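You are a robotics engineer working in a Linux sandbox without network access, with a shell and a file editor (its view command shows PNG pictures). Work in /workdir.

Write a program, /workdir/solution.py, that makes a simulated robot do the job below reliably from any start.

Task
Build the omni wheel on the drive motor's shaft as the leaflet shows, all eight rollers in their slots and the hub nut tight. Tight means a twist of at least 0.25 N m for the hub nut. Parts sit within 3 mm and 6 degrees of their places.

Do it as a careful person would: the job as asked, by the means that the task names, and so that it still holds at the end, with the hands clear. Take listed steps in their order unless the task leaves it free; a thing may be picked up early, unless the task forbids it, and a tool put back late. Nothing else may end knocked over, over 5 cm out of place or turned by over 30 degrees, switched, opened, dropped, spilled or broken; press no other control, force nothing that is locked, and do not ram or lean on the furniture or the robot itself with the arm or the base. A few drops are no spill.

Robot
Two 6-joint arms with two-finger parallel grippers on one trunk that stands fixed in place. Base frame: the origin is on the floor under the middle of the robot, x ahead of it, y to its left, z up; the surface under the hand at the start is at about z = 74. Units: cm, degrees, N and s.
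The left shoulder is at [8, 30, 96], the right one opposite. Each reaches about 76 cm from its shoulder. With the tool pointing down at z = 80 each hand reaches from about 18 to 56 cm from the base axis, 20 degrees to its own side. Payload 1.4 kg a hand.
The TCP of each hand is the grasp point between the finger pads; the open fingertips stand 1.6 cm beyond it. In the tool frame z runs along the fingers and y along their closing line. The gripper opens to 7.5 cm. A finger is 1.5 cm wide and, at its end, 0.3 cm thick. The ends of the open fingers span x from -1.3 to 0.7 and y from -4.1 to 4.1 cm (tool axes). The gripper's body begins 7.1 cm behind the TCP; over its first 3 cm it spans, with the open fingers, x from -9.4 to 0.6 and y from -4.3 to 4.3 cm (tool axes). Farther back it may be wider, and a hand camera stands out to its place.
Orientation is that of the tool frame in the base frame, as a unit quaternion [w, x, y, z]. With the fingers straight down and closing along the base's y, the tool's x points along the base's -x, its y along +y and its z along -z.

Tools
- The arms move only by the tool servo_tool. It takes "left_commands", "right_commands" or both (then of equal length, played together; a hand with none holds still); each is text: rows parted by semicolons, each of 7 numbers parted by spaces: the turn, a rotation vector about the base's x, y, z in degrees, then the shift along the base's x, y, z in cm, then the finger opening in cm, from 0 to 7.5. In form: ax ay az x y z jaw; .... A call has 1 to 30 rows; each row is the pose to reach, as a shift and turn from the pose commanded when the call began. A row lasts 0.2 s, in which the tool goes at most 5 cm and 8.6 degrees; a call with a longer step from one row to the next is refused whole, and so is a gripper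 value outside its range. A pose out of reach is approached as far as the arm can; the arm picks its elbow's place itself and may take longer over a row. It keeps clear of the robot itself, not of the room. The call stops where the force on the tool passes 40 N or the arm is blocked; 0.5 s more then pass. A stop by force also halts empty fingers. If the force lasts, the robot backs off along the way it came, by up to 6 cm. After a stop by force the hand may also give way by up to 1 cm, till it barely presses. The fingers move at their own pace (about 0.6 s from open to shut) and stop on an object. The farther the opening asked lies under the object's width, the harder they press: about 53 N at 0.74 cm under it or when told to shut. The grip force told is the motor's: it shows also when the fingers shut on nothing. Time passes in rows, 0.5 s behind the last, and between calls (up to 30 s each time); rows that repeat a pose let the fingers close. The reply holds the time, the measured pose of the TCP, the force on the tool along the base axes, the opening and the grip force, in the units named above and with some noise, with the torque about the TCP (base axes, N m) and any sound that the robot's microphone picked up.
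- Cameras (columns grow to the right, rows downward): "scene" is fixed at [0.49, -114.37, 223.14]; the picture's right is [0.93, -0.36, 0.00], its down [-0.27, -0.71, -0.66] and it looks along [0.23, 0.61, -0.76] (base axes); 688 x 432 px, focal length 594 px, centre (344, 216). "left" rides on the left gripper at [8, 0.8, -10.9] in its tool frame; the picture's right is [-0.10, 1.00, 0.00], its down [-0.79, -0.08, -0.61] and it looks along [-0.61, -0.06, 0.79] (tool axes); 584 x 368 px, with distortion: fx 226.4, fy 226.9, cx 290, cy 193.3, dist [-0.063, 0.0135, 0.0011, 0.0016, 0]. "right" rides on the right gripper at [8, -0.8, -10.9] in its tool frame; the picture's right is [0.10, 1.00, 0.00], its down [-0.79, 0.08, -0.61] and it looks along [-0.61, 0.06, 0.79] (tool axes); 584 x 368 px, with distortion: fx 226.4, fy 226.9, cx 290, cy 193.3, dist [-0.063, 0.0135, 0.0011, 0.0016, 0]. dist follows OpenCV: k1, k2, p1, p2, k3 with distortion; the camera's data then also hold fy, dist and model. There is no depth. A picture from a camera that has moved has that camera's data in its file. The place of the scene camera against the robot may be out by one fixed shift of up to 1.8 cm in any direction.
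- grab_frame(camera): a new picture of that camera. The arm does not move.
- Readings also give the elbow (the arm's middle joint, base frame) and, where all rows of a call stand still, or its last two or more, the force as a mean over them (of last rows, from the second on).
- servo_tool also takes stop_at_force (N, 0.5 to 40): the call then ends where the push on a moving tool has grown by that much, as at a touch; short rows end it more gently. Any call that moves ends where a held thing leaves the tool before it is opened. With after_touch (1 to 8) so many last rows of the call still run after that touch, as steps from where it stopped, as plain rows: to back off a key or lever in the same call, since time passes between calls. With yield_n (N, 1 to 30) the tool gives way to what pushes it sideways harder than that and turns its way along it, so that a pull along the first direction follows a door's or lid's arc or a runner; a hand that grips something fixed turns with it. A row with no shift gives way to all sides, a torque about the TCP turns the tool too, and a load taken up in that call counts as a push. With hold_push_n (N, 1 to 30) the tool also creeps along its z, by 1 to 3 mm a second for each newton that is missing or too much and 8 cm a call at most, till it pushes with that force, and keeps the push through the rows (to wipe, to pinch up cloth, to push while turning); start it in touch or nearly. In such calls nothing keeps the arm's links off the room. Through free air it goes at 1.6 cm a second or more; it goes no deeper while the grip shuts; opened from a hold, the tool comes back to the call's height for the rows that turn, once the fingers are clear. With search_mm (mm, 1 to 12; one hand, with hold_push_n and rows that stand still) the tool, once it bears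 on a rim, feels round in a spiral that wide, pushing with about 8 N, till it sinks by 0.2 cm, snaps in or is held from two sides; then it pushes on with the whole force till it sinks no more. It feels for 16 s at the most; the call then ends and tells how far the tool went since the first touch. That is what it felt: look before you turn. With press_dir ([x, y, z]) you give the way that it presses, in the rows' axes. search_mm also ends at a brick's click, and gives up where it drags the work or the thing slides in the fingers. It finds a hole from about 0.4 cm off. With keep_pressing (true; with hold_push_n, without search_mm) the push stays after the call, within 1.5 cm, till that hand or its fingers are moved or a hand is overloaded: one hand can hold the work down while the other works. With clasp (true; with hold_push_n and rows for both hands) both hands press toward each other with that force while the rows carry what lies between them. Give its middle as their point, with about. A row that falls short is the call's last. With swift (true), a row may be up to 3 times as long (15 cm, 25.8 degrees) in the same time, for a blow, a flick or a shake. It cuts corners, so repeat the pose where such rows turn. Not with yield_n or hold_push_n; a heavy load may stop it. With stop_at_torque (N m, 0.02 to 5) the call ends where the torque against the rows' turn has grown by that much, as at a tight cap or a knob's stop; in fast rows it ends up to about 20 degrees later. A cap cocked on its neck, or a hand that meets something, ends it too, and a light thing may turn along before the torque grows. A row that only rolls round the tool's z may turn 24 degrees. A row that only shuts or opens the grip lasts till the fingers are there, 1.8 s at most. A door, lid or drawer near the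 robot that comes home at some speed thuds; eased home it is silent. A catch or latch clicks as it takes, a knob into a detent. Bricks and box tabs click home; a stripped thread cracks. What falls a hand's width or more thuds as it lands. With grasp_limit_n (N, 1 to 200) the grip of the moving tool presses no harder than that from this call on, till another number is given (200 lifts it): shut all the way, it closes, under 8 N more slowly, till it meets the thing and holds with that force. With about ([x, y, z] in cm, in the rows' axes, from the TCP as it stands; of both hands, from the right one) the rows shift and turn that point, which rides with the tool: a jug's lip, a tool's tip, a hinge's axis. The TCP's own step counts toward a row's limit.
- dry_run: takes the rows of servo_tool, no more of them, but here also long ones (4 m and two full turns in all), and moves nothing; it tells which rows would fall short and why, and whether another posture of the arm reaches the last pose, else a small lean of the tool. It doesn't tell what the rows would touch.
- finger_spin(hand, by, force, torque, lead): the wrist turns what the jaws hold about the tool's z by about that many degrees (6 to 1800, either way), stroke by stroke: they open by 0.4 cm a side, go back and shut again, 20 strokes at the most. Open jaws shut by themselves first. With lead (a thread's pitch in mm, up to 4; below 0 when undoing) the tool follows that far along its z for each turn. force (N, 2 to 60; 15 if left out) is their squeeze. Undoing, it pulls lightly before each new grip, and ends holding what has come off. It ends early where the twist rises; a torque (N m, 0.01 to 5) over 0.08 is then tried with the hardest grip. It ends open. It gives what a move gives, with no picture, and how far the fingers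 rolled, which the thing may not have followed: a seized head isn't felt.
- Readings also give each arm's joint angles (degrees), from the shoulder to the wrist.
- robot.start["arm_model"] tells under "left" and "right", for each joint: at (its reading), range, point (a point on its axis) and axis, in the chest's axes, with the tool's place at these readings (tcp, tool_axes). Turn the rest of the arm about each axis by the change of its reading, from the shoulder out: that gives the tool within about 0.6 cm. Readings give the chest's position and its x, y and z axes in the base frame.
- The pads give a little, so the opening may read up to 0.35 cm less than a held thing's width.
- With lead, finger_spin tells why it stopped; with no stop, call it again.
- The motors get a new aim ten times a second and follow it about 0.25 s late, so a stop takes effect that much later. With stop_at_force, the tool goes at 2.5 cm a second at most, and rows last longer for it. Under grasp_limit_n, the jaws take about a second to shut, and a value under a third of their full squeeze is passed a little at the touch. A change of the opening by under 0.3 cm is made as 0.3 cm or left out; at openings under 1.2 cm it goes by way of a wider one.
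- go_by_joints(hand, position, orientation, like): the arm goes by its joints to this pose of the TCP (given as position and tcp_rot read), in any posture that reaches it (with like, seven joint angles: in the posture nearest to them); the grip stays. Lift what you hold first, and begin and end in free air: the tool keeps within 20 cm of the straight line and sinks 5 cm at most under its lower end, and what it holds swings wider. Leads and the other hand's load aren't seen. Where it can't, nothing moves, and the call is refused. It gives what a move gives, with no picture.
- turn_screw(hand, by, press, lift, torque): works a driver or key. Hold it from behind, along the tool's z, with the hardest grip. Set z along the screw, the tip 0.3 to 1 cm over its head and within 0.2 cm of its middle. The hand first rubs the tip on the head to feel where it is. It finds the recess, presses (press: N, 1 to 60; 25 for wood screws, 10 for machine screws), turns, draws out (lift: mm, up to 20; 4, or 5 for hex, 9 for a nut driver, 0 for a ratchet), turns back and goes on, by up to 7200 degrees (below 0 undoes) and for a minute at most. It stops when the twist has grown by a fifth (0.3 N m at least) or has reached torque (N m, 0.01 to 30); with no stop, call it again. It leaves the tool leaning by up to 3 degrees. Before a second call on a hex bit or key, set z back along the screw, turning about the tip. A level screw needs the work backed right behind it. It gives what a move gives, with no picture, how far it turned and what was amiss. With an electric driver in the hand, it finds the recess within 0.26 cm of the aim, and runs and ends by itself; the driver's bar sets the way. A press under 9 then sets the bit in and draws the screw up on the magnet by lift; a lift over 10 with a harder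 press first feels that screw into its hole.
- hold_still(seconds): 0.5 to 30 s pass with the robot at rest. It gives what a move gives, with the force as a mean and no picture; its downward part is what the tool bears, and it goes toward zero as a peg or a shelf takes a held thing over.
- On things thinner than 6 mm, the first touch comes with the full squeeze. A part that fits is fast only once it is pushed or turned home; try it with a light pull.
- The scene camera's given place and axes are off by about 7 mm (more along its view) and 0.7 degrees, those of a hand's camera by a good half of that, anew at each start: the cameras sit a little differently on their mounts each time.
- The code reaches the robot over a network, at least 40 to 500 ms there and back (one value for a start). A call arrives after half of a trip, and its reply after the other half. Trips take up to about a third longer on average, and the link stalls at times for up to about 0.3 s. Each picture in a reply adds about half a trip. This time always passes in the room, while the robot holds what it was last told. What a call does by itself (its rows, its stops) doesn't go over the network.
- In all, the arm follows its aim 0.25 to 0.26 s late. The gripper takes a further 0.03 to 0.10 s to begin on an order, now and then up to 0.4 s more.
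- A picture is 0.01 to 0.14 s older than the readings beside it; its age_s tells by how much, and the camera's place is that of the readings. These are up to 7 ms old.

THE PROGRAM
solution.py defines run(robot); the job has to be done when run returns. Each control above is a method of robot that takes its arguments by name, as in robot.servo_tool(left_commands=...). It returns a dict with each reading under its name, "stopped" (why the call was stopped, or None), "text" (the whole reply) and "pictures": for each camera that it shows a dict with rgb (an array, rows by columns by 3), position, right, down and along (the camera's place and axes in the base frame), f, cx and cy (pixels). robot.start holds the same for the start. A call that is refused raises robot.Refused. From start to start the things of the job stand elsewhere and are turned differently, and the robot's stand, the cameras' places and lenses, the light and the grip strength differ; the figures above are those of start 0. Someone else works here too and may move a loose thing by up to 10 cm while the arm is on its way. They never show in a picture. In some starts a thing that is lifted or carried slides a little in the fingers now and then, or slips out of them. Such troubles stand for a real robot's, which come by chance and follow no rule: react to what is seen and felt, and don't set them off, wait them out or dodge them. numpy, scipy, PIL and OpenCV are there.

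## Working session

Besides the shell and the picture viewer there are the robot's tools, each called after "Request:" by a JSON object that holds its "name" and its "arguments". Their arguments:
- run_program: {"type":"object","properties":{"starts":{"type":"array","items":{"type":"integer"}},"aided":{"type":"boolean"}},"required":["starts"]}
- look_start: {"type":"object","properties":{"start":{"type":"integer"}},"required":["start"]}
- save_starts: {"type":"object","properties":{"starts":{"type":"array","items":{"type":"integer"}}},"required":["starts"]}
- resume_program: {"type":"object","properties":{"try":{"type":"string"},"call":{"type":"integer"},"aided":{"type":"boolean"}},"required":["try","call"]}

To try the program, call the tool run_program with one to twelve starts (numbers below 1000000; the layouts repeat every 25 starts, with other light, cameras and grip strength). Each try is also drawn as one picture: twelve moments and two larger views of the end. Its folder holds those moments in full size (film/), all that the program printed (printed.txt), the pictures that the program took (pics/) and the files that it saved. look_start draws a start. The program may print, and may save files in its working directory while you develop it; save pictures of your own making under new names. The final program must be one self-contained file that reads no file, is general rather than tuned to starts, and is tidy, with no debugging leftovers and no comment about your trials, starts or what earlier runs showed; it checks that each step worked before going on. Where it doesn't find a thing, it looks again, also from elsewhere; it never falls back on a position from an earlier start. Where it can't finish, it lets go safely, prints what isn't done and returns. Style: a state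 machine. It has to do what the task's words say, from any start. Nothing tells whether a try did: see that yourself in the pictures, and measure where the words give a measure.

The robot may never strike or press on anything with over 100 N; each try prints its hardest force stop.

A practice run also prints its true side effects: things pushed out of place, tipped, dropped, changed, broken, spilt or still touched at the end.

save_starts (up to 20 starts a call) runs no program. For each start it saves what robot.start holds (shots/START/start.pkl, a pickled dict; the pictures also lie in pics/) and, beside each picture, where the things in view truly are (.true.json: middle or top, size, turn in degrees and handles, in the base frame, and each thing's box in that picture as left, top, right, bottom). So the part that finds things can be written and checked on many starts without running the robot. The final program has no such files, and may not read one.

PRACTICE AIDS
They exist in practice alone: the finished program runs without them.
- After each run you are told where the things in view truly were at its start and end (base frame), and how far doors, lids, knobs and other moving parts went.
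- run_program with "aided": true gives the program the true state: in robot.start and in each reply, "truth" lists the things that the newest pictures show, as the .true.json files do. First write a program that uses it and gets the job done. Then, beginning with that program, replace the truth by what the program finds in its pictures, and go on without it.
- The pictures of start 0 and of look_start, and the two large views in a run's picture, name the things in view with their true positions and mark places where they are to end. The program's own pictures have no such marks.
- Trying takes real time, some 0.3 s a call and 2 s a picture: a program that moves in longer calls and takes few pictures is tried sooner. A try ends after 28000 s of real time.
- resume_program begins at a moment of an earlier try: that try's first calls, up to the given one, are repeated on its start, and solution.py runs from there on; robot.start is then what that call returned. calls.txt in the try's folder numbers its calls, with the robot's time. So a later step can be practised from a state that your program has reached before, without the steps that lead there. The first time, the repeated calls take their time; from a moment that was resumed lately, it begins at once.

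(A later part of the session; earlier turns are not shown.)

```bash
cd /workdir && cat src/e_bench.py
```

```text
# ---------------------------------------------------------------- finding things

AREAS = {HALF: (25, 170), COVER: (25, 170), NUT: (9, 50), MOTOR: (60, 400), CRADLE: (60, 330), ROLLER: (2.5, 45)}
GOOD_FIT = 0.55
ROLLER_SEATS = ['roller %d' % (k + 1) for k in range(8)]
SEATS = {'half': (HALF, np.eye(4)), **{seat: (ROLLER, slot) for seat, slot in zip(ROLLER_SEATS, SLOTS)},
         'cover': (COVER, shift(0, 0, HUB)), 'nut': (NUT, shift(0, 0, HUB + COVER_HEIGHT))}     # in order of assembly


def new_group(shape, pose=np.eye(4)):
    """A thing, and if it is a cradle also the rollers in it."""
    group = [Thing(shape, pose)]
    for seat in CRADLE_SEATS if shape is CRADLE else ():
        group.append(Thing(ROLLER, pose @ seat))
        group[-1].cradle = group[0]
    return group


def sightings(view, group, known, sigma):
    """Fits of a group that stands on the table to the patches of its colour."""
    shape, found = group[0].shape, []
    period = {HALF: 45, COVER: 45, NUT: 1}.get(shape, shape.period)     # of its rough outline
    for spot in view.blobs(shape.colours[0], *AREAS[shape], known):
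        reach = (7 if shape is MOTOR else 3) * view.focal[0] / norm(spot - view.eye)
        turns = range(0, period, 9 if period < 90 else 15)
        score, pose = view.match(shape, shift(*spot[:2], TABLE), turns, int(np.clip(reach, 6, 70)))
        if score > 0.2:
            score, pose = view.match(shape, pose, [-5, -2, 0, 2, 5], 8)
        if score > 0.3:
            others = {HALF: [45.0], COVER: [45.0], NUT: [10.0, 20.0], CRADLE: [180.0] * (len(group) < 5)}
            poses = pose @ rot(2, np.array([0.0] + others.get(shape, [])))
            fit = best_fit(view, group, known, poses, sigma, 1, ranges=(8, 5, 3, 2))
            fit.score, fit.relative = score + fit.quality, inv(view.pose) @ fit.pose
            if fit.quality > GOOD_FIT and fit.score > 1.25:
                found.append(fit)
    return found


def stray_sightings(view, part, known):
    """Fits of a part that may have fallen onto something to the patches of its colour."""
    shape, found = part.shape, []
    for spot in view.blobs(shape.colours[0], AREAS[shape][0] / 2, AREAS[shape][1] * 2, known):
        places = []
        for rise in (0, 1.5, COLLAR, COLLAR + 2):
            place = view.eye + (spot - view.eye) * (view.eye[2] - part.table_height - rise) / (view.eye[2] - spot[2])
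            if rise == 0 or any(t.shape.distance(carry(inv(t.pose), [place - 2 * UP]), 3)[0] < 2.5 for t in known):
                places.append(place)
        turns = rot(2, np.arange(0, shape.period, min(shape.period / 6, 30.0)))
        poses = [shift(*place) @ turn for place in places for turn in turns]
        fit = best_fit(view, [part], known, poses, spread([8, 8, 20], 1.0), 1, ranges=(12, 8, 6, 4, 3, 2, 2))
        fit.score = fit.evidence
        if fit.quality > 0.65 and fit.seen > 10:
            found.append(fit)
    return found


def clusters(fits, shape, count):
    """Groups the sightings of a shape by place; gives the best groups, each with its best sighting first."""
    groups = []
    for fit in sorted((f for f in fits if f.shape is shape), key=lambda f: -f.score * min(f.seen, 150)):
        fit.pose = fit.view.pose @ fit.relative
        near = [g for g in groups if norm(g[0].pose[:2, 3] - fit.pose[:2, 3]) < min(9, 2 * shape.radius)]
        if near:
            near[0].append(fit)
        else:
            groups.append([fit])
    return sorted(groups, key=lambda g: -sum(f.score * min(f.seen, 150) for f in g))[:count]


def calibrate(arms, groups):
    """Finds the arms' errors that make all sightings of each thing agree on one level pose; gives these poses."""
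    fits = [f for group in groups for f in group]
    owner = np.array([k for k, group in enumerate(groups) for _ in group])
    readings = np.array([f.view.q for f in fits])
    in_tool = np.array([f.view.arm.mount @ f.relative for f in fits])
    period = np.array([45.0 if f.shape in (HALF, COVER) else f.shape.period for f in fits])
    weights = np.array([np.linalg.cholesky(inv(4 * inv(f.information + 0.01 * np.eye(6)) + spread(0.3, 0.07))).T
                        for f in fits])
    usual = np.tile([1.5, 2, 2, 3, 3, 3, 1.5, 1.5, 1.5, 0.08, 0.08, 0.25], 2)

    def misses(x):
        seen = in_tool.copy()
        for arm, error in zip(arms, x[:24].reshape(2, 12)):
            own = [f.view.arm is arm for f in fits]
            seen[own] = arm.true_pose(readings[own], error) @ in_tool[own]
        px, py, turn = x[24:].reshape(-1, 3)[owner].T
        miss = gap(seen, shift(px, py, TABLE) @ rot(2, heading(seen) - wrap(heading(seen) - turn, period)))
        miss = np.einsum('nij,nj->ni', weights, miss)
        return np.r_[(miss / (1 + (miss ** 2).sum(1, keepdims=True) / 12) ** 0.25).ravel(), x[:24] / usual]

    places = [(*g[0].pose[:2, 3], heading(g[0].pose)) for g in groups]
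    x = least_squares(misses, np.r_[arms[0].error, arms[1].error, np.ravel(places)], max_nfev=25).x
    for arm, error in zip(arms, x[:24].reshape(2, 12)):
        arm.error = error
    return [shift(px, py, TABLE) @ rot(2, turn) for px, py, turn in x[24:].reshape(-1, 3)]


class Bench:
    """What is known of the things. Each look corrects it for the arm that took the picture."""

    COUNTS = {MOTOR: 1, HALF: 1, COVER: 1, CRADLE: 2, NUT: 1}

    def __init__(self):
        self.motor, self.cradles, self.loose, self.mounted = None, [], [], {}
        self.missing = []       # groups of things, each at its last known place

    def things(self, *but):
        known = [self.motor, *self.cradles, *self.loose, *self.mounted.values()]
        return [t for t in known if t and t.grip is None and t not in but]

    def add(self, group):
        self.cradles += [t for t in group if t.shape is CRADLE]
        self.loose += [t for t in group if t.shape is not CRADLE]

    def lose(self, group):
        self.cradles = [t for t in self.cradles if t not in group]
        self.loose = [t for t in self.loose if t not in group]
        self.mounted = {seat: t for seat, t in self.mounted.items() if t not in group}
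        self.missing.append(group)

    def group(self, part):
        """The cradle and all in it if the part lies in one, else the part alone."""
        return [part.cradle, *(t for t in self.loose if t.cradle is part.cradle)] if part.cradle else [part]

    def seat_pose(self, seat):
        base = self.mounted['half'].pose if 'half' in self.mounted else self.motor.pose @ shift(0, 0, COLLAR)
        return base @ SEATS[seat][1]

    def offset(self, seat, pose):
        """Where a pose is from a seat, along the base axes."""
        return pose[:3, 3] - self.seat_pose(seat)[:3, 3]

    def next_seats(self):
        """The empty seats of the leaflet's next step."""
        empty = [seat for seat in SEATS if seat not in self.mounted]
        return [seat for seat in empty if SEATS[seat][0] is SEATS[empty[0]][0]]

    def free_spots(self, part):
        """Poses on the table, well away from all things, that both arms can reach."""
        spots = np.array(sorted(product(range(28, 53, 4), range(-32, 33, 4), [TABLE + 0.3]),
                                key=lambda spot: np.hypot(spot[0] - 36, spot[1])))
        need = part.shape.radius + 4
        free = norm(spots - self.motor.place) > need + HALF.radius
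        for thing in self.things():
            free &= thing.shape.distance(carry(inv(thing.pose), spots), need) >= need
        return [shift(x, y, part.table_height) @ rot(2, turn) for x, y, _ in spots[free] for turn in (0.0, 60.0, 120.0)]

    def map_out(self, arms, views, fits):
        """Calibrates the arms by the sightings and lists where the things are."""
        groups = [group for shape, count in self.COUNTS.items() for group in clusters(fits, shape, count)]
        if not groups or groups[0][0].shape is not MOTOR:
            raise Setback('the motor is not to be seen')
        found = [new_group(group[0].shape, pose) for group, pose in zip(groups, calibrate(arms, groups))]
        for view in views:
            view.arm.place_view(view)
        self.motor, self.cradles, self.loose, self.missing = found[0][0], [], [], []
        for group in found[1:]:
            self.add(group)
        for shape, count in self.COUNTS.items():
            for _ in range(count - sum(group[0].shape is shape for group in found)):
                self.lose(new_group(shape, self.motor.pose))

    def see_held(self, view):
        """Notes how the held part lies in the fingers, where it can slide and pivot."""
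        arm, part = view.arm, view.arm.held
        slides = sorted(product((0, -0.7, 0.7), (0, -0.7, 0.7), (0.0, -18.0, 18.0)), key=np.count_nonzero)
        poses = [arm.pose @ shift(x, 0, z + 1) @ rot(1, pivot) @ shift(0, 0, -1) @ part.grip for x, z, pivot in slides]
        sigma = spread([1, 4, 8 if part.shape is NUT else 1.5], [0.25, 0.05, 0.25], arm.pose)
        fit = best_fit(view, [part], view.fingers + self.things(), poses, sigma, 0.6,
                       ranges=(10, 6, 4, 3, 2, 2), hidden=view.hand)
        if fit.quality > 0.45:
            part.pose, part.grip = fit.pose, inv(arm.pose) @ fit.pose
            arm.place_view(view)

    def see_wheel(self, view):
        """Corrects where the motor and all on it are; tells whether they were seen."""
        wheel = [part for seat, part in self.mounted.items() if seat != 'nut'] or [self.motor]
        prior = level(wheel[0].pose, TABLE + COLLAR * bool(self.mounted))
        poses = shift([0, 1, -1, 0, 0], [0, 0, 0, 1, -1]) @ prior
        fit = best_fit(view, wheel, self.things(*wheel), poses, spread([0.5, 0.5, 2], [0.6, 0.6, 0.25]), GOOD_FIT)
        if fit.quality > 0.45:
            fit.adopt([self.motor, *self.mounted.values()])
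        return fit.quality > 0.45

    def see_loose(self, view, group):
        """Corrects where a loose part or a cradle lies; tells whether it was seen."""
        first = group[0]
        if abs(first.place[2] - first.table_height) < 0.7 and tilt(first.pose) < 4:
            prior, sigma = level(first.pose, first.table_height), spread([0.5, 0.5, 6], [0.6, 0.6, 0.2])
        else:
            prior, sigma = first.pose, spread(5, 0.4)
        poses = shift([0, 1, -1, 0, 0], [0, 0, 0, 1, -1]) @ prior @ rot(2, np.array([0.0, 10, -10, 10, -10]))
        fit = best_fit(view, group, self.things(*group), poses, sigma, 0.7)
        if fit.quality > GOOD_FIT:
            fit.adopt(group)
        return fit.quality > GOOD_FIT

    def see_mounted(self, view, seat):
        """The fit of a mounted part by itself."""
        part = self.mounted[seat]
        turn, move = ([0.5, 4, 4], [0.08, 0.3, 0.3]) if part.shape is ROLLER else ([1, 1, 6], [0.1, 0.1, 0.3])
        poses = part.pose @ shift(0, 0, [0, 0.5]) @ rot(2, np.array([0, 15.0 * (part.shape is NUT)]))
        sigma = spread(turn, move, part.pose)
        return best_fit(view, [part], self.things(part), poses, sigma, 0.8, ranges=(8, 5, 3, 2, 2))

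    def spot(self, view, group):
        """Fits that may be the missing group, the likeliest first."""
        fits = [] if group[0].shape is ROLLER else sightings(view, group, self.things(), spread([1, 1, 5], [1, 1, 0.3]))
        if not fits and group[0].shape is not CRADLE:
            fits = stray_sightings(view, group[0], self.things())
        return sorted(fits, key=lambda fit: -fit.score)
```

```bash
cd /workdir && cat src/f_plan.py
```

```text
# ---------------------------------------------------------------- planning

def hand_points():
    """Points of the hand: x, y, z, the finger they move with, and the clearance they need."""
    points = []
    for z in (1.6, 1.25, 0.9, 0.5, 0.1, -0.35, -0.8, -1.5, -2.2, -3.0, -3.8, -4.6, -5.3):
        back, front, thickness = (np.interp(-z, -FINGER_SECTIONS[:, 0], FINGER_SECTIONS[:, k]) for k in (1, 2, 3))
        for x, y, side in product(np.linspace(back, front, 6), (0, thickness), (1, -1)):
            points.append((x, side * y, z, side, 0.06 + 0.06 * (1.6 - z)))
    points += [(x, y, -7.2, 0, 1.0) for x in np.linspace(-9, 0.6, 7) for y in np.linspace(-6, 6, 9)]
    points += [(8.8, 0, -11.9, 0, 2.8), (5.5, 0, -14, 0, 2.0), (-4.4, 0, -13, 0, 5.0), (-4.4, 0, -17, 0, 5.0)]
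    return np.array(points)


HAND = hand_points()


def clearance(poses, opening, obstacles, most, load=None):
    """How much more room than it needs the hand has at each pose, up to most."""
    points, needs = HAND[:, :3] + HAND[:, 3:4] * [0, opening / 2, 0], HAND[:, 4]
    if load:
        extra = carry(load.grip, load.shape.edges[::max(1, len(load.shape.edges) // 250), :3])
        points, needs = np.vstack([points, extra]), np.r_[needs, np.zeros(len(extra))]
    points, needs = carry(poses, points).reshape(-1, 3), np.tile(needs, len(poses))
    room = np.minimum(points[:, 2] - TABLE - needs, most)
    for thing in obstacles:
        if (norm(poses[:, :3, 3] - thing.place) < thing.shape.radius + 23).any():
            room = np.minimum(room, thing.shape.distance(carry(inv(thing.pose), points), needs + most) - needs)
    return room.reshape(len(poses), -1).min(1)


def backed_off(poses, distance):
    """Tool poses drawn back as nearly upward as the fingers can slide off what is between them."""
    closing = poses[..., :3, 1]
    way = unit(UP - closing * closing[..., 2:])
    return shift(*np.moveaxis(way * distance, -1, 0)) @ poses


def pinch(lean, height, inset):
    """Tool pose that pinches a part's axis at a height, the inset from the fingertips, leaning along its x."""
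    return shift(0, 0, height) @ rot(1, -lean) @ DOWN @ shift(0.025 + 0.354 * inset, 0, inset - 1.6)


def tip_inset(lean, depth):
    """The inset at which the leaning fingertips end the given depth under the pinch."""
    s, c = np.sin(np.radians(lean)), np.cos(np.radians(lean))
    return (depth - 0.66 * np.abs(s)) / (c + 0.354 * s)


def nut_grip(lean):
    return pinch(lean, 1.15, tip_inset(lean, 0.8))


@dataclass(eq=False)
class Handling:
    """How a kind of part is held and seated. Heights count from its seat.

    The fits are closer than the arm can aim. So a part is set down slanted and a little aside,
    dragged till its low edge catches, and only then levelled and pressed home.
    """
    width: float              # between the fingers
    opening: float            # of the jaws on their way to it
    release: float            # of the jaws on letting go
    grips: np.ndarray         # tool poses in the part's frame
    grip_costs: np.ndarray
    turns: np.ndarray         # turns of the part that make no difference
    hover: float              # above this height it moves freely
    entry: float              # at this height the close fit begins
    home: float               # below this height it is seated
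    slopes: np.ndarray        # the sides that may be slanted down
    slant: float
    aside: float              # along the slope
    drag: float               # the force that takes it back from there
    push: float               # the force that presses it home
    rest: float = 0.0         # at this height it is let go
    turn_costs: object = 0.0

    def rate(self, arm, pose, grips, obstacles, opening, rise):
        """For each grip, the cost of holding a part at this pose in the best way, and the turn that takes."""
        tools = pose @ self.turns[None] @ grips[:, None]
        room = np.minimum(arm.room(arm.joints(tools)), arm.room(arm.joints(shift(0, 0, rise) @ tools)))
        cost = np.where(room > 1.5, np.maximum(12 - room, 0) ** 2 / 50 + self.turn_costs, np.inf)
        free = np.full(cost.shape, 0.2)
        for distance in (0.1, 1.0, 2.5):
            alive = np.isfinite(cost) & (free > -0.3)
            if alive.any():
                poses = backed_off(tools[alive], distance)
                free[alive] = np.minimum(free[alive], clearance(poses, opening, obstacles, 0.2))
        cost += np.where(free > -0.3, 40 * (0.2 - free) ** 2, np.inf)
        return cost.min(1), self.turns[cost.argmin(1)]

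    def rate_taking(self, arm, part, bench):
        obstacles = bench.things() if part.shape in (HALF, COVER) else bench.things(part)
        return self.rate(arm, part.pose, self.grips, obstacles, self.opening, 2.5)

    def rate_seating(self, arm, parts, seat, grips, bench):
        pose = bench.seat_pose(seat)
        itself = [Thing(parts[0].shape, pose)] if parts[0].shape in (HALF, COVER) else []
        return self.rate(arm, pose, grips, bench.things(*parts) + itself, self.release, self.hover)

    def is_home(self, offset):
        return norm(offset[:2]) < 0.35 and -0.5 < offset[2] < self.home


LEANS = np.arange(-10.0, 51.0, 5.0)
LEAN_COSTS = ((LEANS - 16) / 18) ** 2
ROLLS = np.arange(-36.0, 37.0, 3.0)
QUARTERS = rot(2, 90.0 * np.arange(4))
DIAGONALS = unit(np.array([(1, 1, 0), (1, -1, 0), (-1, 1, 0), (-1, -1, 0)], float))
HANDLING = {
    HALF: Handling(
        width=2.55, opening=4.2, release=3.8, turns=QUARTERS,
        grips=pinch(LEANS, 2.1, tip_inset(LEANS, 0.78)), grip_costs=LEAN_COSTS,
        hover=STUD_TOP - COLLAR + 0.7, entry=SQUARE_TOP - COLLAR, home=0.45,
        slopes=DIAGONALS, slant=5, aside=0.35, drag=3, push=6),
    ROLLER: Handling(
        width=2.45, opening=3.6, release=3.15,
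        turns=np.vstack([rot(0, ROLLS), rot(2, 180.0) @ rot(0, ROLLS)]), turn_costs=np.tile((ROLLS / 16) ** 2, 2),
        grips=np.vstack([pinch(LEANS, 0, 0.8), pinch(LEANS, 0, 0.55)]), grip_costs=np.r_[LEAN_COSTS, LEAN_COSTS + 1],
        hover=2.6, entry=1.37, home=0.25,
        slopes=np.array([(1.0, 0, 0), (-1, 0, 0)]), slant=7, aside=-0.25, drag=1.2, push=2),
    COVER: Handling(
        width=5.1, opening=6.6, release=6.2, turns=QUARTERS,
        grips=np.vstack([rot(2, turn) @ pinch(LEANS, 1.3, tip_inset(LEANS, 0.62)) for turn in (0.0, 45.0)]),
        grip_costs=np.tile(LEAN_COSTS, 2), hover=STUD_TOP - COLLAR - HUB + 1.3, entry=BOSS_TOP - HUB, home=0.25,
        slopes=DIAGONALS, slant=5, aside=0.45, drag=3, push=6),
    NUT: Handling(
        width=4.65, opening=6.4, release=6.4, turns=rot(2, 30.0 * np.arange(12)),
        grips=nut_grip(LEANS), grip_costs=LEAN_COSTS,
        hover=3.4, entry=STUD_TOP - COLLAR - HUB - COVER_HEIGHT, rest=0.8, home=1.2,
        slopes=DIAGONALS, slant=7, aside=0.25, drag=2, push=3),
}


class Job:
    """One part's way into a seat, or onto the table if the seat is None: the arm and how it takes hold."""

    def __init__(self, cost, arm, part, seat, grip, turn):
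        self.cost, self.arm, self.part, self.seat, self.grip = cost, arm, part, seat, grip
        self.handling = HANDLING[part.shape]
        self.turn_from, self.turn_to = turn, np.eye(4)
        self.slopes, self.slope = [], np.zeros(3)

    @property
    def grasp(self):
        return self.part.pose @ self.turn_from @ self.grip


def plan_job(bench, arms, last_arm, failures):
    """The next job: the hardest of those that the next step takes, as its neighbours would make it harder."""
    seats = bench.next_seats()
    parts = [part for part in bench.loose if part.shape is SEATS[seats[0]][0]]
    parts = [part for part in parts if part.place[2] > TABLE + 5] or parts      # what lies on the wheel goes first
    way, jobs, relays = HANDLING[parts[0].shape], {}, {}
    for arm in arms:
        seatings = [way.rate_seating(arm, parts, seat, way.grips, bench)[0] + 2 * failures[arm.name, seat]
                    for seat in seats]
        for i, part in enumerate(parts):
            takings, turns = way.rate_taking(arm, part, bench)
            for j, (seat, seating) in enumerate([*zip(seats, seatings), (None, 0)]):
                costs = takings + seating + way.grip_costs
                k = costs.argmin()
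                best, key = (jobs, (i, j)) if seat else (relays, i)
                if key not in best or costs[k] < best[key].cost:
                    best[key] = Job(costs[k], arm, part, seat, way.grips[k], turns[k])
    costs = np.minimum([[jobs[i, j].cost for j in range(len(seats))] for i in range(len(parts))], 100)
    pairs = list(zip(*linear_sum_assignment(costs)))
    direct = [jobs[pair] for pair in pairs if np.isfinite(jobs[pair].cost)]
    if direct:
        return max(direct, key=lambda job: min(job.cost, 5) + 1.5 * (job.arm is last_arm))
    return min((relays[i] for i, _ in pairs), key=lambda job: job.cost)


def plan_stroke(arms, seat_pose):
    """The arm and the tool poses, from the nut, of the longest clockwise stroke."""
    best = (-np.inf, None, None)
    for arm, lean in product(arms, np.arange(0.0, 41.0, 5.0)):
        tools = rot(2, np.arange(360, -360, -6.4)) @ nut_grip(lean)
        room = arm.room(arm.joints(shift(0, 0, [[0], [3.5]]) @ seat_pose @ tools)).min(0)
        for first, end in np.flatnonzero(np.diff(np.r_[0, room > 4, 0])).reshape(-1, 2):
            count = min(end - first, 29)
            first += (end - first - count) // 2
            merit = count - abs(lean - 10) / 5 + min(room[first:first + count].min(), 12) / 6
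            if count > 5 and merit > best[0]:
                best = (merit, arm, tools[first:first + count])
    if best[1] is None:
        raise Setback('no arm can turn the nut')
    return best[1:]


def raised(arm, q, height):
    """Joints that lift the tool to a height, drawing it in and leaning it only as far as need be."""
    T = arm.true_pose(q)
    if T[2, 3] >= height:
        return q
    plane = shift(*T[:3, 3]) @ rot(2, q[0])
    pull, lean = np.array(sorted(product(range(0, 21, 2), range(0, 41, 5)), key=lambda c: 2 * c[0] + c[1]), float).T
    options = arm.joints(plane @ shift(-pull, 0, height - T[2, 3]) @ rot(1, -lean) @ inv(plane) @ T)
    return options[np.argmax(np.minimum(arm.room(options), 3))]


def route(arm, goal, obstacles):
    """Waypoints of the lowest way to the goal joints that keeps well clear of things."""
    best = (-np.inf, None)
    for height in TABLE + np.array([8, 11, 15, 20, 26]):
        waypoints = [raised(arm, arm.q, height), raised(arm, goal, height), goal]
        legs = zip([arm.q] + waypoints, waypoints)
        poses = arm.true_pose(np.array([q for start, end in legs for q in arm.between(start, end, 1.2)]))
        free = clearance(poses, max(arm.width, arm.jaw), obstacles, 2.0, arm.held)
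        ends = np.minimum(norm(poses[:, :3, 3] - poses[0, :3, 3]) + 2 * free[0],
                          norm(poses[:, :3, 3] - poses[-1, :3, 3]) + 2 * free[-1])
        spare = (free - np.minimum(0.5 * ends - 0.5, 1.8)).min()
        if spare >= 0:
            return waypoints
        best = max(best, (spare, waypoints), key=lambda option: option[0])
    return best[1]


def station(arm, bearing, reach, height, lean):
    """Joints that put the tool at a bearing (outward) and a reach from the arm's base."""
    at = shift(*arm.base[:2]) @ rot(2, 1.0 * bearing * arm.side) @ shift(reach, 0, height)
    return arm.joints(at @ rot(1, -1.0 * lean) @ DOWN)


def viewpoint(arm, target, obstacles, distance, side=0.0, slant=30.0, roll=0.0):
    """Joints from which the camera sees the target, about as asked: how far, from which side and how steeply."""
    offsets = np.array(list(product((0, -4, 4, 8, 13), range(-60, 61, 15), (0, -10, 10, 20, 30), (0, -20, 20))), float)
    far, turn, lean, twist = (offsets + [distance, side, slant, roll]).T
    bearing = np.degrees(np.arctan2(*(target - arm.base)[1::-1]))
    camera = shift(*target) @ rot(2, bearing + turn) @ rot(1, -lean) @ rot(2, twist) @ shift(0, 0, far)
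    tools = camera @ rot(1, 17.0) @ DOWN @ shift(*-arm.mount[:3, 3])
    q = arm.joints(tools)
    cost = ((offsets / [4, 25, 12, 25]) ** 2).sum(1) + np.where((arm.room(q) > 3) & (tools[:, 0, 3] < 64), 0, np.inf)
    order = np.argsort(cost)[:min(40, np.isfinite(cost).sum())]
    clear = order[clearance(tools[order], 7.5, obstacles, 2.5, arm.held) > 2] if len(order) else order
    return q[clear[0]] if len(clear) else None
```

```bash
cd /workdir && cat src/g_task.py; cat dev.py
```

```text
# ---------------------------------------------------------------- the job

PARK = (45, 25, 100, 0)                                                            # bearing, reach, height, lean
SURVEY = [(15, 26, 100, 0), (-35, 26, 100, 0), (-25, 38, 98, 5), (8, 38, 98, 5)]
MORE_STATIONS = [(35, 36, 98, 10), (-5, 48, 96, 25), (-32, 50, 96, 30), (-55, 34, 98, 10)]
MOTOR_VIEWS = [(26, -50, 25, -30), (22, -20, 45, 0), (26, 10, 20, 0), (22, 40, 40, 20), (26, 60, 25, 30)]
WHEEL_VIEWS = [(18, 0, 20, 0), (18, 45, 35, 0), (18, -45, 35, 0)]                  # distance, side, slant, roll
MOST_SETBACKS = 20
THREAD_PITCH = 0.125
TIGHT = 0.7         # N m as read, which leaves room for the wrist's friction over the 0.25 N m asked


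class Builder:
    """The state machine. Each state is a method that returns the next state.

    survey, then for each part: choose > fetch > carry > seat > release; then reach_nut > stroke > firm_up.
    inspect comes before the cover and at the end. A setback leads to recover, and from there through
    put_down or search back to choose.
    """

    def __init__(self, robot):
        self.robot, self.bench = robot, Bench()
        self.arms = [Arm(robot, 'left'), Arm(robot, 'right')]
        self.arm, self.job = self.arms[0], None      # the arm at work, and its job
        self.setbacks, self.failures = 0, Counter()
        self.inspected = self.tight = False
        self.stroke_poses, self.turned = None, 0.0

    def run(self, state=None):
        state = state or self.survey
        while state and self.setbacks < MOST_SETBACKS + 4:
            try:
                state = state()
            except (Setback, self.robot.Refused, np.linalg.LinAlgError) as trouble:
                print('Setback:', trouble)
                self.setbacks += 1
                state = self.recover
        undone = ['the %s is not in place' % seat for seat in SEATS if seat not in self.bench.mounted]
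        undone += [] if self.tight else ['the nut is not tight']
        print('Not done: ' + '; '.join(undone) if undone else 'The wheel is built and its nut is tight.')

    # ---- moving about and looking

    def park(self, arm):
        goal = station(arm, *PARK)
        if np.abs(arm.q - goal).max() > 6:
            arm.sweep(route(arm, goal, self.bench.things()), rest=0)

    def travel(self, arm, goal):
        """Takes an arm to the goal joints, after the other arm has made way."""
        if arm is not self.arm:
            self.park(self.arm)
        self.arm = arm
        arm.sweep(route(arm, goal, self.bench.things()))

    def look(self):
        view = self.arm.snap()
        if self.arm.held:
            self.bench.see_held(view)
        return view

    def views_of(self, target, angles, arms=None):
        """Pictures of a place from the given angles, by the nearer arm first."""
        for arm in arms or sorted(self.arms, key=lambda arm: norm(target - arm.base) - 10 * (arm is self.arm)):
            for distance, side, slant, roll in angles:
                goal = viewpoint(arm, target, self.bench.things(), distance, side + self.variation(), slant, roll)
                if goal is not None:
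                    self.travel(arm, goal)
                    yield arm.snap()

    def views_from(self, arm, stations):
        for k, (bearing, *rest) in enumerate(stations):
            arm.jaw = 7.5 - 1.5 * (k % 2)       # the fingers, at two openings, tell where the camera sits
            self.travel(arm, station(arm, bearing + self.variation(), *rest))
            yield arm.snap()

    def variation(self):
        """Degrees by which the viewpoints change after each setback."""
        return 12 * np.sin(2.4 * self.setbacks)

    # ---- states: finding things

    def survey(self):
        """Looks over the bench with both hands, which also calibrates the arms."""
        def sight(views, shapes, sigma=spread(5, 2)):
            return [fit for view in views for shape in shapes for fit in sightings(view, new_group(shape), [], sigma)]

        views, large = [], (MOTOR, HALF, COVER, CRADLE)
        for arm in self.arms:
            arm.sweep([raised(arm, arm.q, 98.0), station(arm, *PARK)], rest=0)
        for arm in self.arms:
            own = list(self.views_from(arm, SURVEY + MORE_STATIONS * (self.setbacks > 0)))
            arm.calibrate_camera(own)
            views += own
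        fits = sight(views, large)
        self.bench.map_out(self.arms, views, fits)
        close = list(self.views_of(self.bench.motor.place + 3 * UP, MOTOR_VIEWS, self.arms[::-1]))
        fits, views = fits + sight(close, large), views + close
        self.bench.map_out(self.arms, views, fits)
        self.bench.map_out(self.arms, views, fits + sight(views, [NUT], spread([1, 1, 8], 0.3)))
        return self.choose

    def search(self):
        """Looks for a missing thing: first where it was last, then round the motor and over the whole bench."""
        bench, group = self.bench, self.bench.missing[0]
        rounds = [self.views_of(np.r_[group[0].place[:2], TABLE], [(32, 0, 25, 0), (26, 45, 35, 0)]),
                  *(self.views_from(arm, SURVEY + MORE_STATIONS) for arm in self.arms),
                  self.views_of(bench.motor.place + 3 * UP, MOTOR_VIEWS)]
        for view in (view for views in rounds for view in views):
            for fit in bench.spot(view, group)[:2]:
                fit.adopt(group)
                if group[0].shape is ROLLER:
                    group[0].pose = unrolled(group[0].pose)
                closer = islice(self.views_of(group[0].place, [(21, 0, 25, 0), (21, 40, 35, 0)]), 2)
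                if any(bench.see_loose(view, group) for view in closer):
                    bench.add(bench.missing.pop(0))
                    return self.choose
        raise Setback('the %s is not to be seen' % group[0].shape.name)

    def inspect(self):
        """Looks at the wheel from several sides till every mounted part has been seen in its seat."""
        bench = self.bench
        doubtful = {seat: [] for seat in bench.mounted}
        for view in self.views_of(bench.seat_pose('cover')[:3, 3], WHEEL_VIEWS):
            bench.see_wheel(view)
            for seat in list(doubtful):
                doubtful[seat].append(bench.see_mounted(view, seat))
                if self.is_seated(seat, doubtful[seat][-1]):
                    del doubtful[seat]
            if not doubtful:
                break
        for seat, fits in doubtful.items():
            if any(fit.seen > 12 for fit in fits):
                return self.take_back(seat, max(fits, key=lambda fit: fit.evidence))
        self.inspected = True
        return self.choose

    def is_seated(self, seat, fit):
        offset = self.bench.offset(seat, fit.pose)
        home = offset[2] < 0.3 if seat == 'nut' and self.tight else HANDLING[fit.shape].is_home(offset)
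        return fit.quality > GOOD_FIT and fit.seen > 8 and home

    def take_back(self, seat, fit):
        """Gives up a mounted part that is not in its seat, so that it is mounted anew."""
        bench = self.bench
        if 'nut' in bench.mounted and (seat != 'nut' or self.turned > 0):
            print('The %s does not sit right, and the nut is already on.' % seat)
            self.setbacks = MOST_SETBACKS
            del bench.mounted[seat]
            return self.finish
        if fit.quality > GOOD_FIT:
            fit.adopt(fit.group)
            bench.add([bench.mounted.pop(seat)])
        else:
            bench.lose(fit.group)
        raise Setback('the %s is not in its seat' % seat)

    # ---- states: mounting a part

    def choose(self):
        bench, self.job = self.bench, None
        seats = bench.next_seats()
        if self.setbacks >= MOST_SETBACKS:
            return self.finish
        if bench.missing:
            return self.search
        if not self.inspected and (seats == ['cover'] or self.tight):
            return self.inspect
        if not seats:
            return self.finish if self.tight else self.reach_nut
        self.job = plan_job(bench, self.arms, self.arm, self.failures)
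        if not np.isfinite(self.job.cost):
            part = self.job.part
            bench.lose(bench.group(part))
            raise Setback('no hand can get at the %s' % part.shape.name)
        self.setbacks += self.job.seat is None
        return self.fetch

    def fetch(self):
        """Closes in on the part, looking again at each step, and lifts it."""
        job, bench = self.job, self.bench
        arm, part, group, planned = job.arm, job.part, bench.group(job.part), job.part.pose
        arm.jaw = job.handling.opening
        self.travel(arm, raised(arm, arm.joints(backed_off(job.grasp, 2.5)), job.grasp[2, 3] + 5))
        for distance in (2.5, 0.0, None):
            view = self.look()
            if part.place[2] > TABLE + 5:
                bench.see_wheel(view)
            if not bench.see_loose(view, group):
                bench.lose(group)
                raise Setback('the %s is not where it was' % group[0].shape.name)
            moved = gap(part.pose, planned)
            if norm(moved[3:]) > 1.2 or (norm(moved[:3]) > 8 and part.shape is not NUT):
                raise Setback('the %s has moved' % group[0].shape.name)
            if distance is not None:
                arm.glide(backed_off(job.grasp, distance))
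        arm.trim(np.zeros(3), job.grasp[:3, 3], 0.12, 0.1)
        arm.shut()
        if abs(arm.width - job.handling.width) > 0.4:
            part.cradle = None
            bench.lose([part])
            raise Setback('the fingers missed the %s' % part.shape.name)
        grip = inv(job.grip)
        grip[[0, 2], 3] = (inv(arm.pose) @ part.pose)[[0, 2], 3]
        arm.hold(part, grip)
        self.lift()
        self.look()
        return self.carry if job.seat else self.put_down

    def lift(self):
        """Takes the tool straight up from what it works at, with a held part clear of the shaft."""
        part, rise = self.arm.held, 2.5
        if part and norm(part.place[:2] - self.bench.motor.place[:2]) < 1.5:
            rise = max(rise, TABLE + STUD_TOP + 0.7 - part.place[2])
        self.arm.glide(self.arm.true_pose(raised(self.arm, self.arm.q, self.arm.pose[2, 3] + rise)))

    def over_seat(self, height, slant=0.0, aside=0.0, twist=0.0):
        """The tool pose that holds the part at a height over its seat, slanted down its slope and set aside."""
        job = self.job
        step = np.r_[np.cross(UP, job.slope) * slant + UP * twist, job.slope * aside + UP * height]
        return nudge(self.bench.seat_pose(job.seat) @ job.turn_to, step) @ inv(job.part.grip)

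    def carry(self):
        """Brings the part over its seat, in the way that suits how it lies in the fingers."""
        job, bench = self.job, self.bench
        arm, way = job.arm, job.handling
        (cost,), (job.turn_to,) = way.rate_seating(arm, [job.part], job.seat, inv(job.part.grip)[None], bench)
        if not np.isfinite(cost):
            raise Setback('the %s cannot be seated as it is held' % job.part.shape.name)
        slopes, rooms = way.slopes @ bench.seat_pose(job.seat)[:3, :3].T, []
        for job.slope in slopes:
            rooms.append(arm.room(arm.joints(self.over_seat(way.entry + 0.65, way.slant, way.aside))))
        job.slopes = [slopes[k] for k in np.argsort(rooms)[::-1] if rooms[k] >= min(max(rooms), 4)]
        above = self.over_seat(way.hover)
        self.travel(arm, raised(arm, arm.joints(above), above[2, 3] + 1))
        if not bench.see_wheel(self.look()):
            raise Setback('the wheel is not to be seen')
        if job.part.shape is HALF:
            self.align(way.hover, 0, 0)
        return self.seat

    def align(self, height, slant, aside):
        """Brings the held part to a height over its seat by sight."""
        arm, part = self.arm, self.job.part
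        arm.glide(self.over_seat(height, slant, aside))
        for _ in range(3):
            self.bench.see_wheel(self.look())
            tool = self.over_seat(height, slant, aside)
            miss = gap(tool @ part.grip, part.pose)
            if norm(miss[3:5]) < 0.15 and abs(miss[5]) < 0.3 and norm(miss[:3]) < 1.5:
                return
            if norm(miss[3:]) > 0.4 or norm(miss[:3]) > 1.2:
                arm.glide(tool)
            arm.trim(part.grip[:3, 3], (tool @ part.grip)[:3, 3], 0.1, 0.2)

    def seat(self):
        job = self.job
        arm, way = job.arm, job.handling
        for attempt in range(6):
            job.slope = job.slopes[attempt // 2 % len(job.slopes)]
            self.align(way.entry + 0.65, way.slant, way.aside / 2)
            if self.enter() and self.press_home():
                return self.release
            arm.relax()
            arm.glide(shift(0, 0, way.entry + 0.65 - self.bench.offset(job.seat, job.part.pose)[2]) @ arm.pose)
        self.inspected = False
        raise Setback('the %s does not go into its seat' % job.part.shape.name)

    def enter(self):
        """Sets the part down slanted and drags it till it catches; tells whether it then sank."""
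        job = self.job
        way = job.handling
        drag = -np.sign(way.aside) * way.drag * job.slope
        job.arm.bear(job.part.grip[:3, 3], [
            (self.over_seat(way.entry, way.slant, way.aside), -1.5 * UP),
            (self.over_seat(way.entry, way.slant), drag - 1.5 * UP),
            (self.over_seat(way.entry - 0.4, way.slant / 2), 0.3 * drag - 0.5 * way.push * UP)])
        return self.bench.offset(job.seat, job.part.pose)[2] < way.entry - 0.3

    def press_home(self):
        """Levels the part and presses it down, working it to and fro; tells whether it was seen at home."""
        job = self.job
        way, sideways = job.handling, np.zeros(3)
        for k, twist in enumerate((0, 2, -2, 0)):
            job.arm.bear(job.part.grip[:3, 3], [(self.over_seat(way.rest, twist=twist), sideways - way.push * UP)])
            seen = self.bench.see_wheel(self.look())
            offset = self.bench.offset(job.seat, job.part.pose)
            if seen and way.is_home(offset):
                return True
            if offset[2] > way.entry - 0.2 or norm(offset[:2]) > 0.8:
                break
            sideways = -unit(offset * [1, 1, 0]) * (1.2 + k) * (norm(offset[:2]) > 0.15)
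        return False

    def release(self):
        """Lets the part go and looks whether it stays in its seat."""
        job, bench = self.job, self.bench
        self.back_off(job.handling.release)
        job.part.pose = shift(0, 0, job.handling.rest) @ bench.seat_pose(job.seat)
        bench.loose.remove(job.part)
        bench.mounted[job.seat] = job.part
        view = self.look()
        bench.see_wheel(view)
        return self.choose if self.is_seated(job.seat, bench.see_mounted(view, job.seat)) else self.inspect

    def back_off(self, opening):
        self.arm.relax()
        self.arm.let_go(opening)
        self.arm.glide(backed_off(self.arm.pose, 2.5))

    # ---- states: tightening the nut

    def reach_nut(self):
        arm, self.stroke_poses = plan_stroke(self.arms, self.bench.seat_pose('nut'))
        arm.jaw = HANDLING[NUT].opening
        self.travel(arm, arm.joints(shift(0, 0, 2.7) @ self.at_nut()[0]))
        self.see_nut()
        return self.stroke

    def at_nut(self):
        """The tool poses of a stroke, at the nut's present height."""
        height = self.bench.offset('nut', self.bench.mounted['nut'].pose)[2]
        return self.bench.seat_pose('nut') @ shift(0, 0, max(height, 0)) @ self.stroke_poses

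    def see_nut(self):
        view = self.look()
        if not self.bench.see_wheel(view):
            raise Setback('the wheel is not to be seen')
        fit = self.bench.see_mounted(view, 'nut')
        if fit.quality > GOOD_FIT:
            fit.adopt(fit.group)

    def grip_nut(self, force):
        arm, tool = self.arm, self.at_nut()[0]
        if norm(gap(tool, arm.pose)[3:]) > 0.5:
            arm.glide(tool)
        arm.trim(np.zeros(3), tool[:3, 3], 0.15, 0.15)
        arm.shut(force)
        if abs(arm.width - HANDLING[NUT].width) > 0.4:
            self.inspected = False
            raise Setback('the fingers missed the nut')

    def turn_back(self):
        """Opens the fingers and takes them back round the nut to the start of a stroke."""
        arm = self.arm
        arm.relax()
        arm.let_go(HANDLING[NUT].opening)
        joints = arm.joints(self.at_nut())
        arm.sweep(list(joints[:norm(joints - arm.q).argmin() + 1][::-1]), rest=2)
        self.see_nut()

    def stroke(self):
        """Runs the nut down by one stroke, with a light grip, till it bears."""
        arm, nut = self.arm, self.bench.mounted['nut']
        if self.turned > 2 * 360 * HANDLING[NUT].rest / THREAD_PITCH:
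            self.turned = 0.0
            raise Setback('the nut does not draw down')
        self.grip_nut(12)
        joints, push = arm.joints(self.at_nut()), arm.give(np.zeros(3), -UP)
        free = arm.play([arm.lead(a, b) + push for a, b in zip(joints, joints[1:])], 2, stop_at_torque=0.25)
        turn = 6.4 * norm(joints - arm.q).argmin()
        nut.pose = nut.pose @ rot(2, -turn) @ shift(0, 0, -THREAD_PITCH * turn / 360)
        self.turned += turn + 10
        self.turn_back()
        return self.stroke if free else self.firm_up

    def firm_up(self):
        """Turns the nut on in small steps, with the full grip, till the twist is reached."""
        arm = self.arm
        self.grip_nut(200)
        joints = arm.joints(self.at_nut()[:10])
        for goal in [q for a, b in zip(joints, joints[1:]) for q in ((a + b) / 2, b)]:
            arm.play([arm.lead(arm.q, goal)], 2)
            if arm.twist > TIGHT:
                self.tight, self.inspected = True, False
                self.back_off(HANDLING[NUT].opening)
                return self.choose
        self.turn_back()
        return self.stroke

    # ---- states: getting out of trouble

    def recover(self):
        """Takes the hand out of where a step failed."""
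        arm, part = self.arm, self.arm.held
        if self.job:
            self.failures[arm.name, self.job.seat] += part is not None and not arm.slipped
        if arm.slipped:
            self.bench.lose([part])
            arm.let_go(arm.width)
        arm.relax()
        if not arm.held and arm.jaw == 0:
            arm.let_go(min(arm.width + 0.8, 7.5))
        self.lift()
        if arm.held:
            return self.put_down
        if self.bench.motor is None:
            return self.survey if self.setbacks < 3 else self.finish
        return self.choose

    def put_down(self):
        """Lays the held part on a free spot of the table, to be taken anew."""
        arm, part, bench = self.arm, self.arm.held, self.bench
        way = HANDLING[part.shape]
        self.look()
        for pose in bench.free_spots(part):
            (cost,), (turn,) = way.rate(arm, pose, inv(part.grip)[None], bench.things(), way.opening, 2.5)
            if np.isfinite(cost):
                break
        else:
            raise Setback('there is no place to put the %s' % part.shape.name)
        self.travel(arm, arm.joints(shift(0, 0, 2.5) @ pose @ turn @ inv(part.grip)))
        self.look()
        arm.bear(part.grip[:3, 3], [(pose @ turn @ inv(part.grip), -3 * UP)])
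        self.back_off(way.opening)
        part.pose = pose
        if not bench.see_loose(self.look(), [part]):
            bench.lose([part])
        return self.choose

    def finish(self):
        """Takes the hands clear."""
        for arm in sorted(self.arms, key=lambda arm: arm is not self.arm):
            self.park(arm)


def run(robot):
    Builder(robot).run()
"""logging wrapper around omni.py"""
import sys,os,pickle,time,traceback,json
sys.path.insert(0,'/workdir')
from dbg import *
LOG=open('dev.txt','w'); CALLS=[]; STATE={'n':0,'t':0,'truth':None,'last':{}}; STATS=Counter()
def log(*a): print(*a,file=LOG,flush=True)
def f2(v): return '['+' '.join('%.2f'%x for x in np.ravel(v))+']'
class Rec:
    def __init__(s,r): s.r=r; s.start=r.start; s.Refused=r.Refused; CALLS.append(('start',None,r.start))
    def __getattr__(s,name):
        def call(**kw):
            try: out=getattr(s.r,name)(**kw)
            except s.Refused as e: log('** REFUSED',STATE['n'],e); raise
            STATE['n']+=1; STATE['t']=out.get('time',STATE['t'])
            if name!='grab_frame': STATE['last']=out
            CALLS.append((name,kw,{k:v for k,v in out.items()}))
            if out.get('stopped'): log('    !! stopped',STATE['n'],out['stopped'])
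            for line in out.get('text','').split('\n'):
                if 'sound' in line.lower() or 'heard' in line.lower(): log('    !!',STATE['n'],line)
            if name=='grab_frame': STATE['truth']=out.get('truth')
            return out
        return call
B=[None]; VIEW=[None,[]]
def flush():
    v,fits=VIEW
    if v is not None: cv2.imwrite('v%04d.jpg'%v.n,draw(v,fits)[:600,:,::-1],[cv2.IMWRITE_JPEG_QUALITY,80])
    VIEW[:]=[None,[]]
def wrapm(cls,name,after,before=None):
    f=getattr(cls,name,None)
    if f is None: return
    def g(self,*a,**k):
        if before: before(self,*a,**k)
        r=f(self,*a,**k); after(self,r,*a,**k); return r
    g.__name__=name; setattr(cls,name,g)
def where(arm):
    b=B[0]; L=STATE['last']; s='f%s w%.2f tw%.2f'%(L.get(arm.name+'_wrist_force'),arm.width,arm.twist)
    if arm.held and b.job and b.job.seat:
        S=b.bench.seat_pose(b.job.seat); g=gap(arm.held.pose,S@b.job.turn_to)
        if norm(g[3:])<8: s='off%s rot%s '%(f2(g[3:]@S[:3,:3]),f2(g[:3]@S[:3,:3]))+s
    return s
NAMES={ROLLER:'roller',HALF:'slotted wheel half',COVER:'wheel cover',NUT:'hub nut',CRADLE:'roller cradle'}
def snapped(arm,v):
    flush(); v.n=STATE['n']; VIEW[0]=v
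    T=STATE['truth']; b=B[0]; bench=b.bench
    part,seat=(b.job.part,b.job.seat) if b.job else (bench.mounted.get('nut'),'nut')
    if T and part:
        T=T['things'] if isinstance(T,dict) else T
        H=[t for t in T if t['name']=='slotted wheel half']
        P=sorted([t for t in T if t['name']==NAMES[part.shape]],key=lambda t:norm(t['centre']-part.place))
        if P:
            s='   truth %s yaw %s tilt %s'%(P[0]['centre'],P[0]['yaw'],P[0]['tilt'])
            if H and 'half' in bench.mounted and seat:
                h=heading(bench.mounted['half'].pose)
                S=shift(*H[0]['centre'])@shift(0,0,-1.4)@rot(2,h+wrap(H[0]['yaw']-h,90))@SEATS[seat][1]
                o=carry(inv(S),P[0]['centre'])-[0,0,{ROLLER:0,COVER:.88,NUT:.88,HALF:1.4}[part.shape]]
                if norm(o)<8: s+=' off'+f2(o)
            log(s)
DEPTH=[0]
def logfit(f,view,group,extra=''):
    if view is VIEW[0] and f.quality>.2: VIEW[1].append(f)
    if B[0].bench.motor and STATE.get('state')!='survey': log('   fit',view.n,group[0].shape.name,'q%.2f n%.0f e%.0f b%.2f'%(f.quality,f.seen,f.evidence,f.bias),f2(gap(f.pose,group[0].pose)),extra)
_bf=omni.best_fit
def bf(view,group,*a,**k):
    DEPTH[0]=0; f=_bf(view,group,*a,**k); logfit(f,view,group,'x%d'%DEPTH[0] if DEPTH[0]>1 else ''); return f
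omni.best_fit=bf
def counted(*a,**k): DEPTH[0]+=1
wrapm(Fit,'__init__',counted)
wrapm(Arm,'snap',snapped)
for m in('glide','trim','bear','relax','shut','let_go','sweep'): wrapm(Arm,m,lambda a,r,*x,m=m,**k:STATE.get('state')!='survey' and log('  ',m,STATE['n'],where(a)))
def chosen(b,r):
    j=b.job
    if j: log(' job',j.arm.name,j.part.shape.name,f2(j.part.place),'->',j.seat,'cost %.1f lean %.0f'%(j.cost,180-tilt(j.grip)),'roll %.0f'%tilt(j.turn_from))
wrapm(Builder,'choose',chosen)
def seen(b,r):
    log('   => seen',where(b.arm)) if b.arm.held else None
wrapm(Bench,'see_wheel',lambda s,r,v:seen(B[0],r))
def tally(name):
    def f(b,r,*a): STATS[b.job.part.shape.name.split()[-1],name,bool(r)]+=1; log('  ',name.upper(),r)
    return f
wrapm(Builder,'enter',tally('enter')); wrapm(Builder,'press_home',tally('press'))
wrapm(Builder,'is_seated',lambda b,r,seat,fit:log('   seated',seat,r,f2(b.bench.offset(seat,fit.pose)@b.bench.seat_pose(seat)[:3,:3])))
wrapm(Builder,'survey',lambda b,r:[log(' ',t.shape.name,f2(t.place),'%.1f'%heading(t.pose)) for t in b.bench.things() if t.shape is not ROLLER]+[log(' err',f2(a.error),f2((a.mount-a.given_mount)[:3,3])) for a in b.arms])
def snapshot(b,name):
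    for a in b.arms+[b]: a.robot=None
    names={id(v):k for k,v in vars(omni).items() if isinstance(v,Shape)}; names.update({id(h):('H',s.name) for s,h in HANDLING.items()})
    class P(pickle.Pickler):
        def persistent_id(s,o): return names.get(id(o))
    try: P(open('s%04d_%s.pkl'%(STATE['n'],name),'wb')).dump(vars(b))
    finally:
        for a in b.arms+[b]: a.robot=STATE['robot']
def restore(path,robot):
    class U(pickle.Unpickler):
        def persistent_load(s,k): return [h for sh,h in HANDLING.items() if sh.name==k[1]][0] if isinstance(k,tuple) else getattr(omni,k)
    b=Builder(robot) if robot else Builder.__new__(Builder); vars(b).update(U(open(path,'rb')).load())
    for a in b.arms+[b]: a.robot=robot
    return b
for m in('survey','choose','fetch','carry','seat','release','recover','search','reach_nut','stroke','firm_up','inspect','finish','put_down','flip','nudge'):
    def before(b,*a,m=m):
        STATE['state']=m; log('%s @%d t=%.0f'%(m.upper(),STATE['n'],STATE['t']))
        if m in('choose','carry','seat','recover','firm_up'): snapshot(b,m)
    wrapm(Builder,m,lambda *a:None,before)
_si=Setback.__init__
def si(s,*a): _si(s,*a); log('** SETBACK',STATE['n'],*a); print('@%d'%STATE['n'],end=' ')
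Setback.__init__=si
def run(robot,resume=None,body=None):
    r=STATE['robot']=Rec(robot); t=time.time()
    try:
        if resume:
            base=os.path.basename(resume); STATE['n']=int(base[1:5]); b=B[0]=restore(resume,None)
            for a in b.arms+[b]: a.robot=r
            if body: body(b)
            else: b.run(getattr(b,base[6:-4]))
        else:
            b=B[0]=Builder(r); b.run()
    except Exception: log(traceback.format_exc()); print(traceback.format_exc()[-600:])
    flush(); pickle.dump(CALLS,open('calls.pkl','wb'))
    s=' '.join('%s:%d/%d/%d'%(n,STATS[n,'enter',True]+STATS[n,'enter',False],STATS[n,'enter',True],STATS[n,'press',True]) for n in('half','roller','cover','nut'))
    log('STATS',s); print(s,'real %.0f s'%(time.time()-t))
    log('friction',[f2(a.friction) for a in b.arms],'sag',[f2(a.sag) for a in b.arms])
```

```bash
cd /workdir && cat build.sh && ls runs | tail -5 && grep -n -E "^[A-Z_]+ @|ENTER|PRESS|SETBACK|job" runs/024_start0/dev.txt | head -150
```

```text
#!/bin/sh
cd /workdir && cat src/*.py > omni.py
022_start6
023_start6
024_start0
024_start1
024_start2
1:SURVEY @0 t=0
10:CHOOSE @40 t=80
11: job right slotted half [32.89 1.91 74.00] -> half cost 0.0 lean 15 roll 0
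12:FETCH @40 t=80
28:CARRY @51 t=109
45:SEAT @60 t=122
58:   ENTER False
67:   ENTER False
76:   ENTER True
82:   PRESS True
83:RELEASE @82 t=169
91:CHOOSE @86 t=176
92: job right roller [41.21 -33.09 76.13] -> roller 1 cost 1.3 lean 15 roll 0
93:FETCH @86 t=176
108:CARRY @96 t=201
114:SEAT @98 t=206
127:   ENTER True
133:   PRESS True
134:RELEASE @106 t=222
142:CHOOSE @110 t=228
143: job left roller [66.39 30.10 76.13] -> roller 2 cost 2.1 lean 25 roll 15
144:FETCH @110 t=228
155:** SETBACK 117 the cradle is not where it was
156:RECOVER @117 t=252
159:CHOOSE @119 t=256
160:SEARCH @119 t=256
165:CHOOSE @123 t=263
166: job left roller [66.15 30.54 75.90] -> roller 2 cost 2.1 lean 25 roll 15
167:FETCH @123 t=263
182:CARRY @137 t=293
188:SEAT @139 t=297
201:   ENTER True
207:   PRESS True
208:RELEASE @151 t=317
216:CHOOSE @155 t=324
217: job left roller [61.78 28.59 75.83] -> roller 3 cost 0.3 lean 20 roll 6
218:FETCH @155 t=324
228:** SETBACK 161 the cradle is not where it was
229:RECOVER @161 t=340
232:CHOOSE @163 t=345
233:SEARCH @163 t=345
238:CHOOSE @167 t=351
239: job left roller [61.56 28.71 76.05] -> roller 3 cost 0.2 lean 15 roll 6
240:FETCH @167 t=351
255:CARRY @178 t=374
261:SEAT @180 t=378
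274:   ENTER True
280:   PRESS False
295:   ENTER False
309:   ENTER True
320:   PRESS True
321:RELEASE @217 t=444
329:CHOOSE @221 t=450
330: job left roller [57.19 27.03 75.98] -> roller 5 cost 0.0 lean 15 roll 0
331:FETCH @221 t=450
346:CARRY @231 t=472
352:SEAT @233 t=477
370:   ENTER True
381:   PRESS True
382:RELEASE @249 t=503
390:CHOOSE @253 t=508
391: job left roller [52.98 25.23 75.99] -> roller 4 cost 0.0 lean 15 roll 0
392:FETCH @253 t=508
407:CARRY @266 t=534
413:SEAT @268 t=540
426:   ENTER True
432:   PRESS True
433:RELEASE @275 t=552
441:CHOOSE @279 t=559
442: job right roller [53.68 -38.04 76.23] -> roller 6 cost 0.0 lean 15 roll 0
443:FETCH @279 t=559
459:CARRY @291 t=587
465:SEAT @293 t=593
477:   ENTER True
498:   PRESS True
499:RELEASE @307 t=618
507:CHOOSE @311 t=625
508: job right roller [49.25 -36.71 76.00] -> roller 7 cost 0.0 lean 15 roll 0
509:FETCH @311 t=625
524:CARRY @323 t=648
530:SEAT @325 t=652
542:   ENTER True
548:   PRESS False
563:   ENTER False
572:   ENTER True
578:   PRESS True
579:RELEASE @348 t=698
587:CHOOSE @352 t=704
588: job right roller [44.80 -35.02 76.11] -> roller 8 cost 0.0 lean 15 roll 0
589:FETCH @352 t=704
604:CARRY @361 t=720
610:SEAT @363 t=724
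623:   ENTER False
632:   ENTER False
641:   ENTER False
650:   ENTER False
659:   ENTER False
673:   ENTER False
676:** SETBACK 404 the roller does not go into its seat
677:RECOVER @404 t=814
680:PUT_DOWN @406 t=817
692:CHOOSE @414 t=832
693: job right roller [35.77 -0.11 75.33] -> roller 8 cost 2.0 lean 15 roll 0
694:FETCH @414 t=832
709:CARRY @429 t=853
715:SEAT @431 t=858
727:   ENTER True
733:   PRESS False
748:   ENTER True
754:   PRESS False
769:   ENTER False
778:   ENTER True
784:   PRESS True
785:RELEASE @463 t=921
793:CHOOSE @467 t=927
794:INSPECT @467 t=927
815:CHOOSE @469 t=930
816: job right cover [39.72 -18.84 74.00] -> cover cost 0.0 lean 15 roll 0
817:FETCH @469 t=930
832:CARRY @482 t=950
838:SEAT @484 t=956
850:   ENTER False
859:   ENTER False
873:   ENTER True
879:   PRESS True
880:RELEASE @506 t=1002
888:CHOOSE @510 t=1009
889: job right hub nut [56.04 -16.58 74.00] -> nut cost 0.1 lean 20 roll 0
890:FETCH @510 t=1009
905:CARRY @520 t=1027
911:SEAT @522 t=1032
924:   ENTER False
933:   ENTER True
939:   PRESS True
940:RELEASE @535 t=1060
948:CHOOSE @539 t=1067
949:REACH_NUT @539 t=1067
954:STROKE @541 t=1072
964:STROKE @549 t=1094
973:STROKE @556 t=1114
982:STROKE @562 t=1133
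991:STROKE @568 t=1152
1000:STROKE @574 t=1171
1009:STROKE @580 t=1190
1018:STROKE @586 t=1209
1027:STROKE @592 t=1228
1036:STROKE @598 t=1247
1045:STROKE @604 t=1266
1054:STROKE @610 t=1285
1063:STROKE @616 t=1305
```

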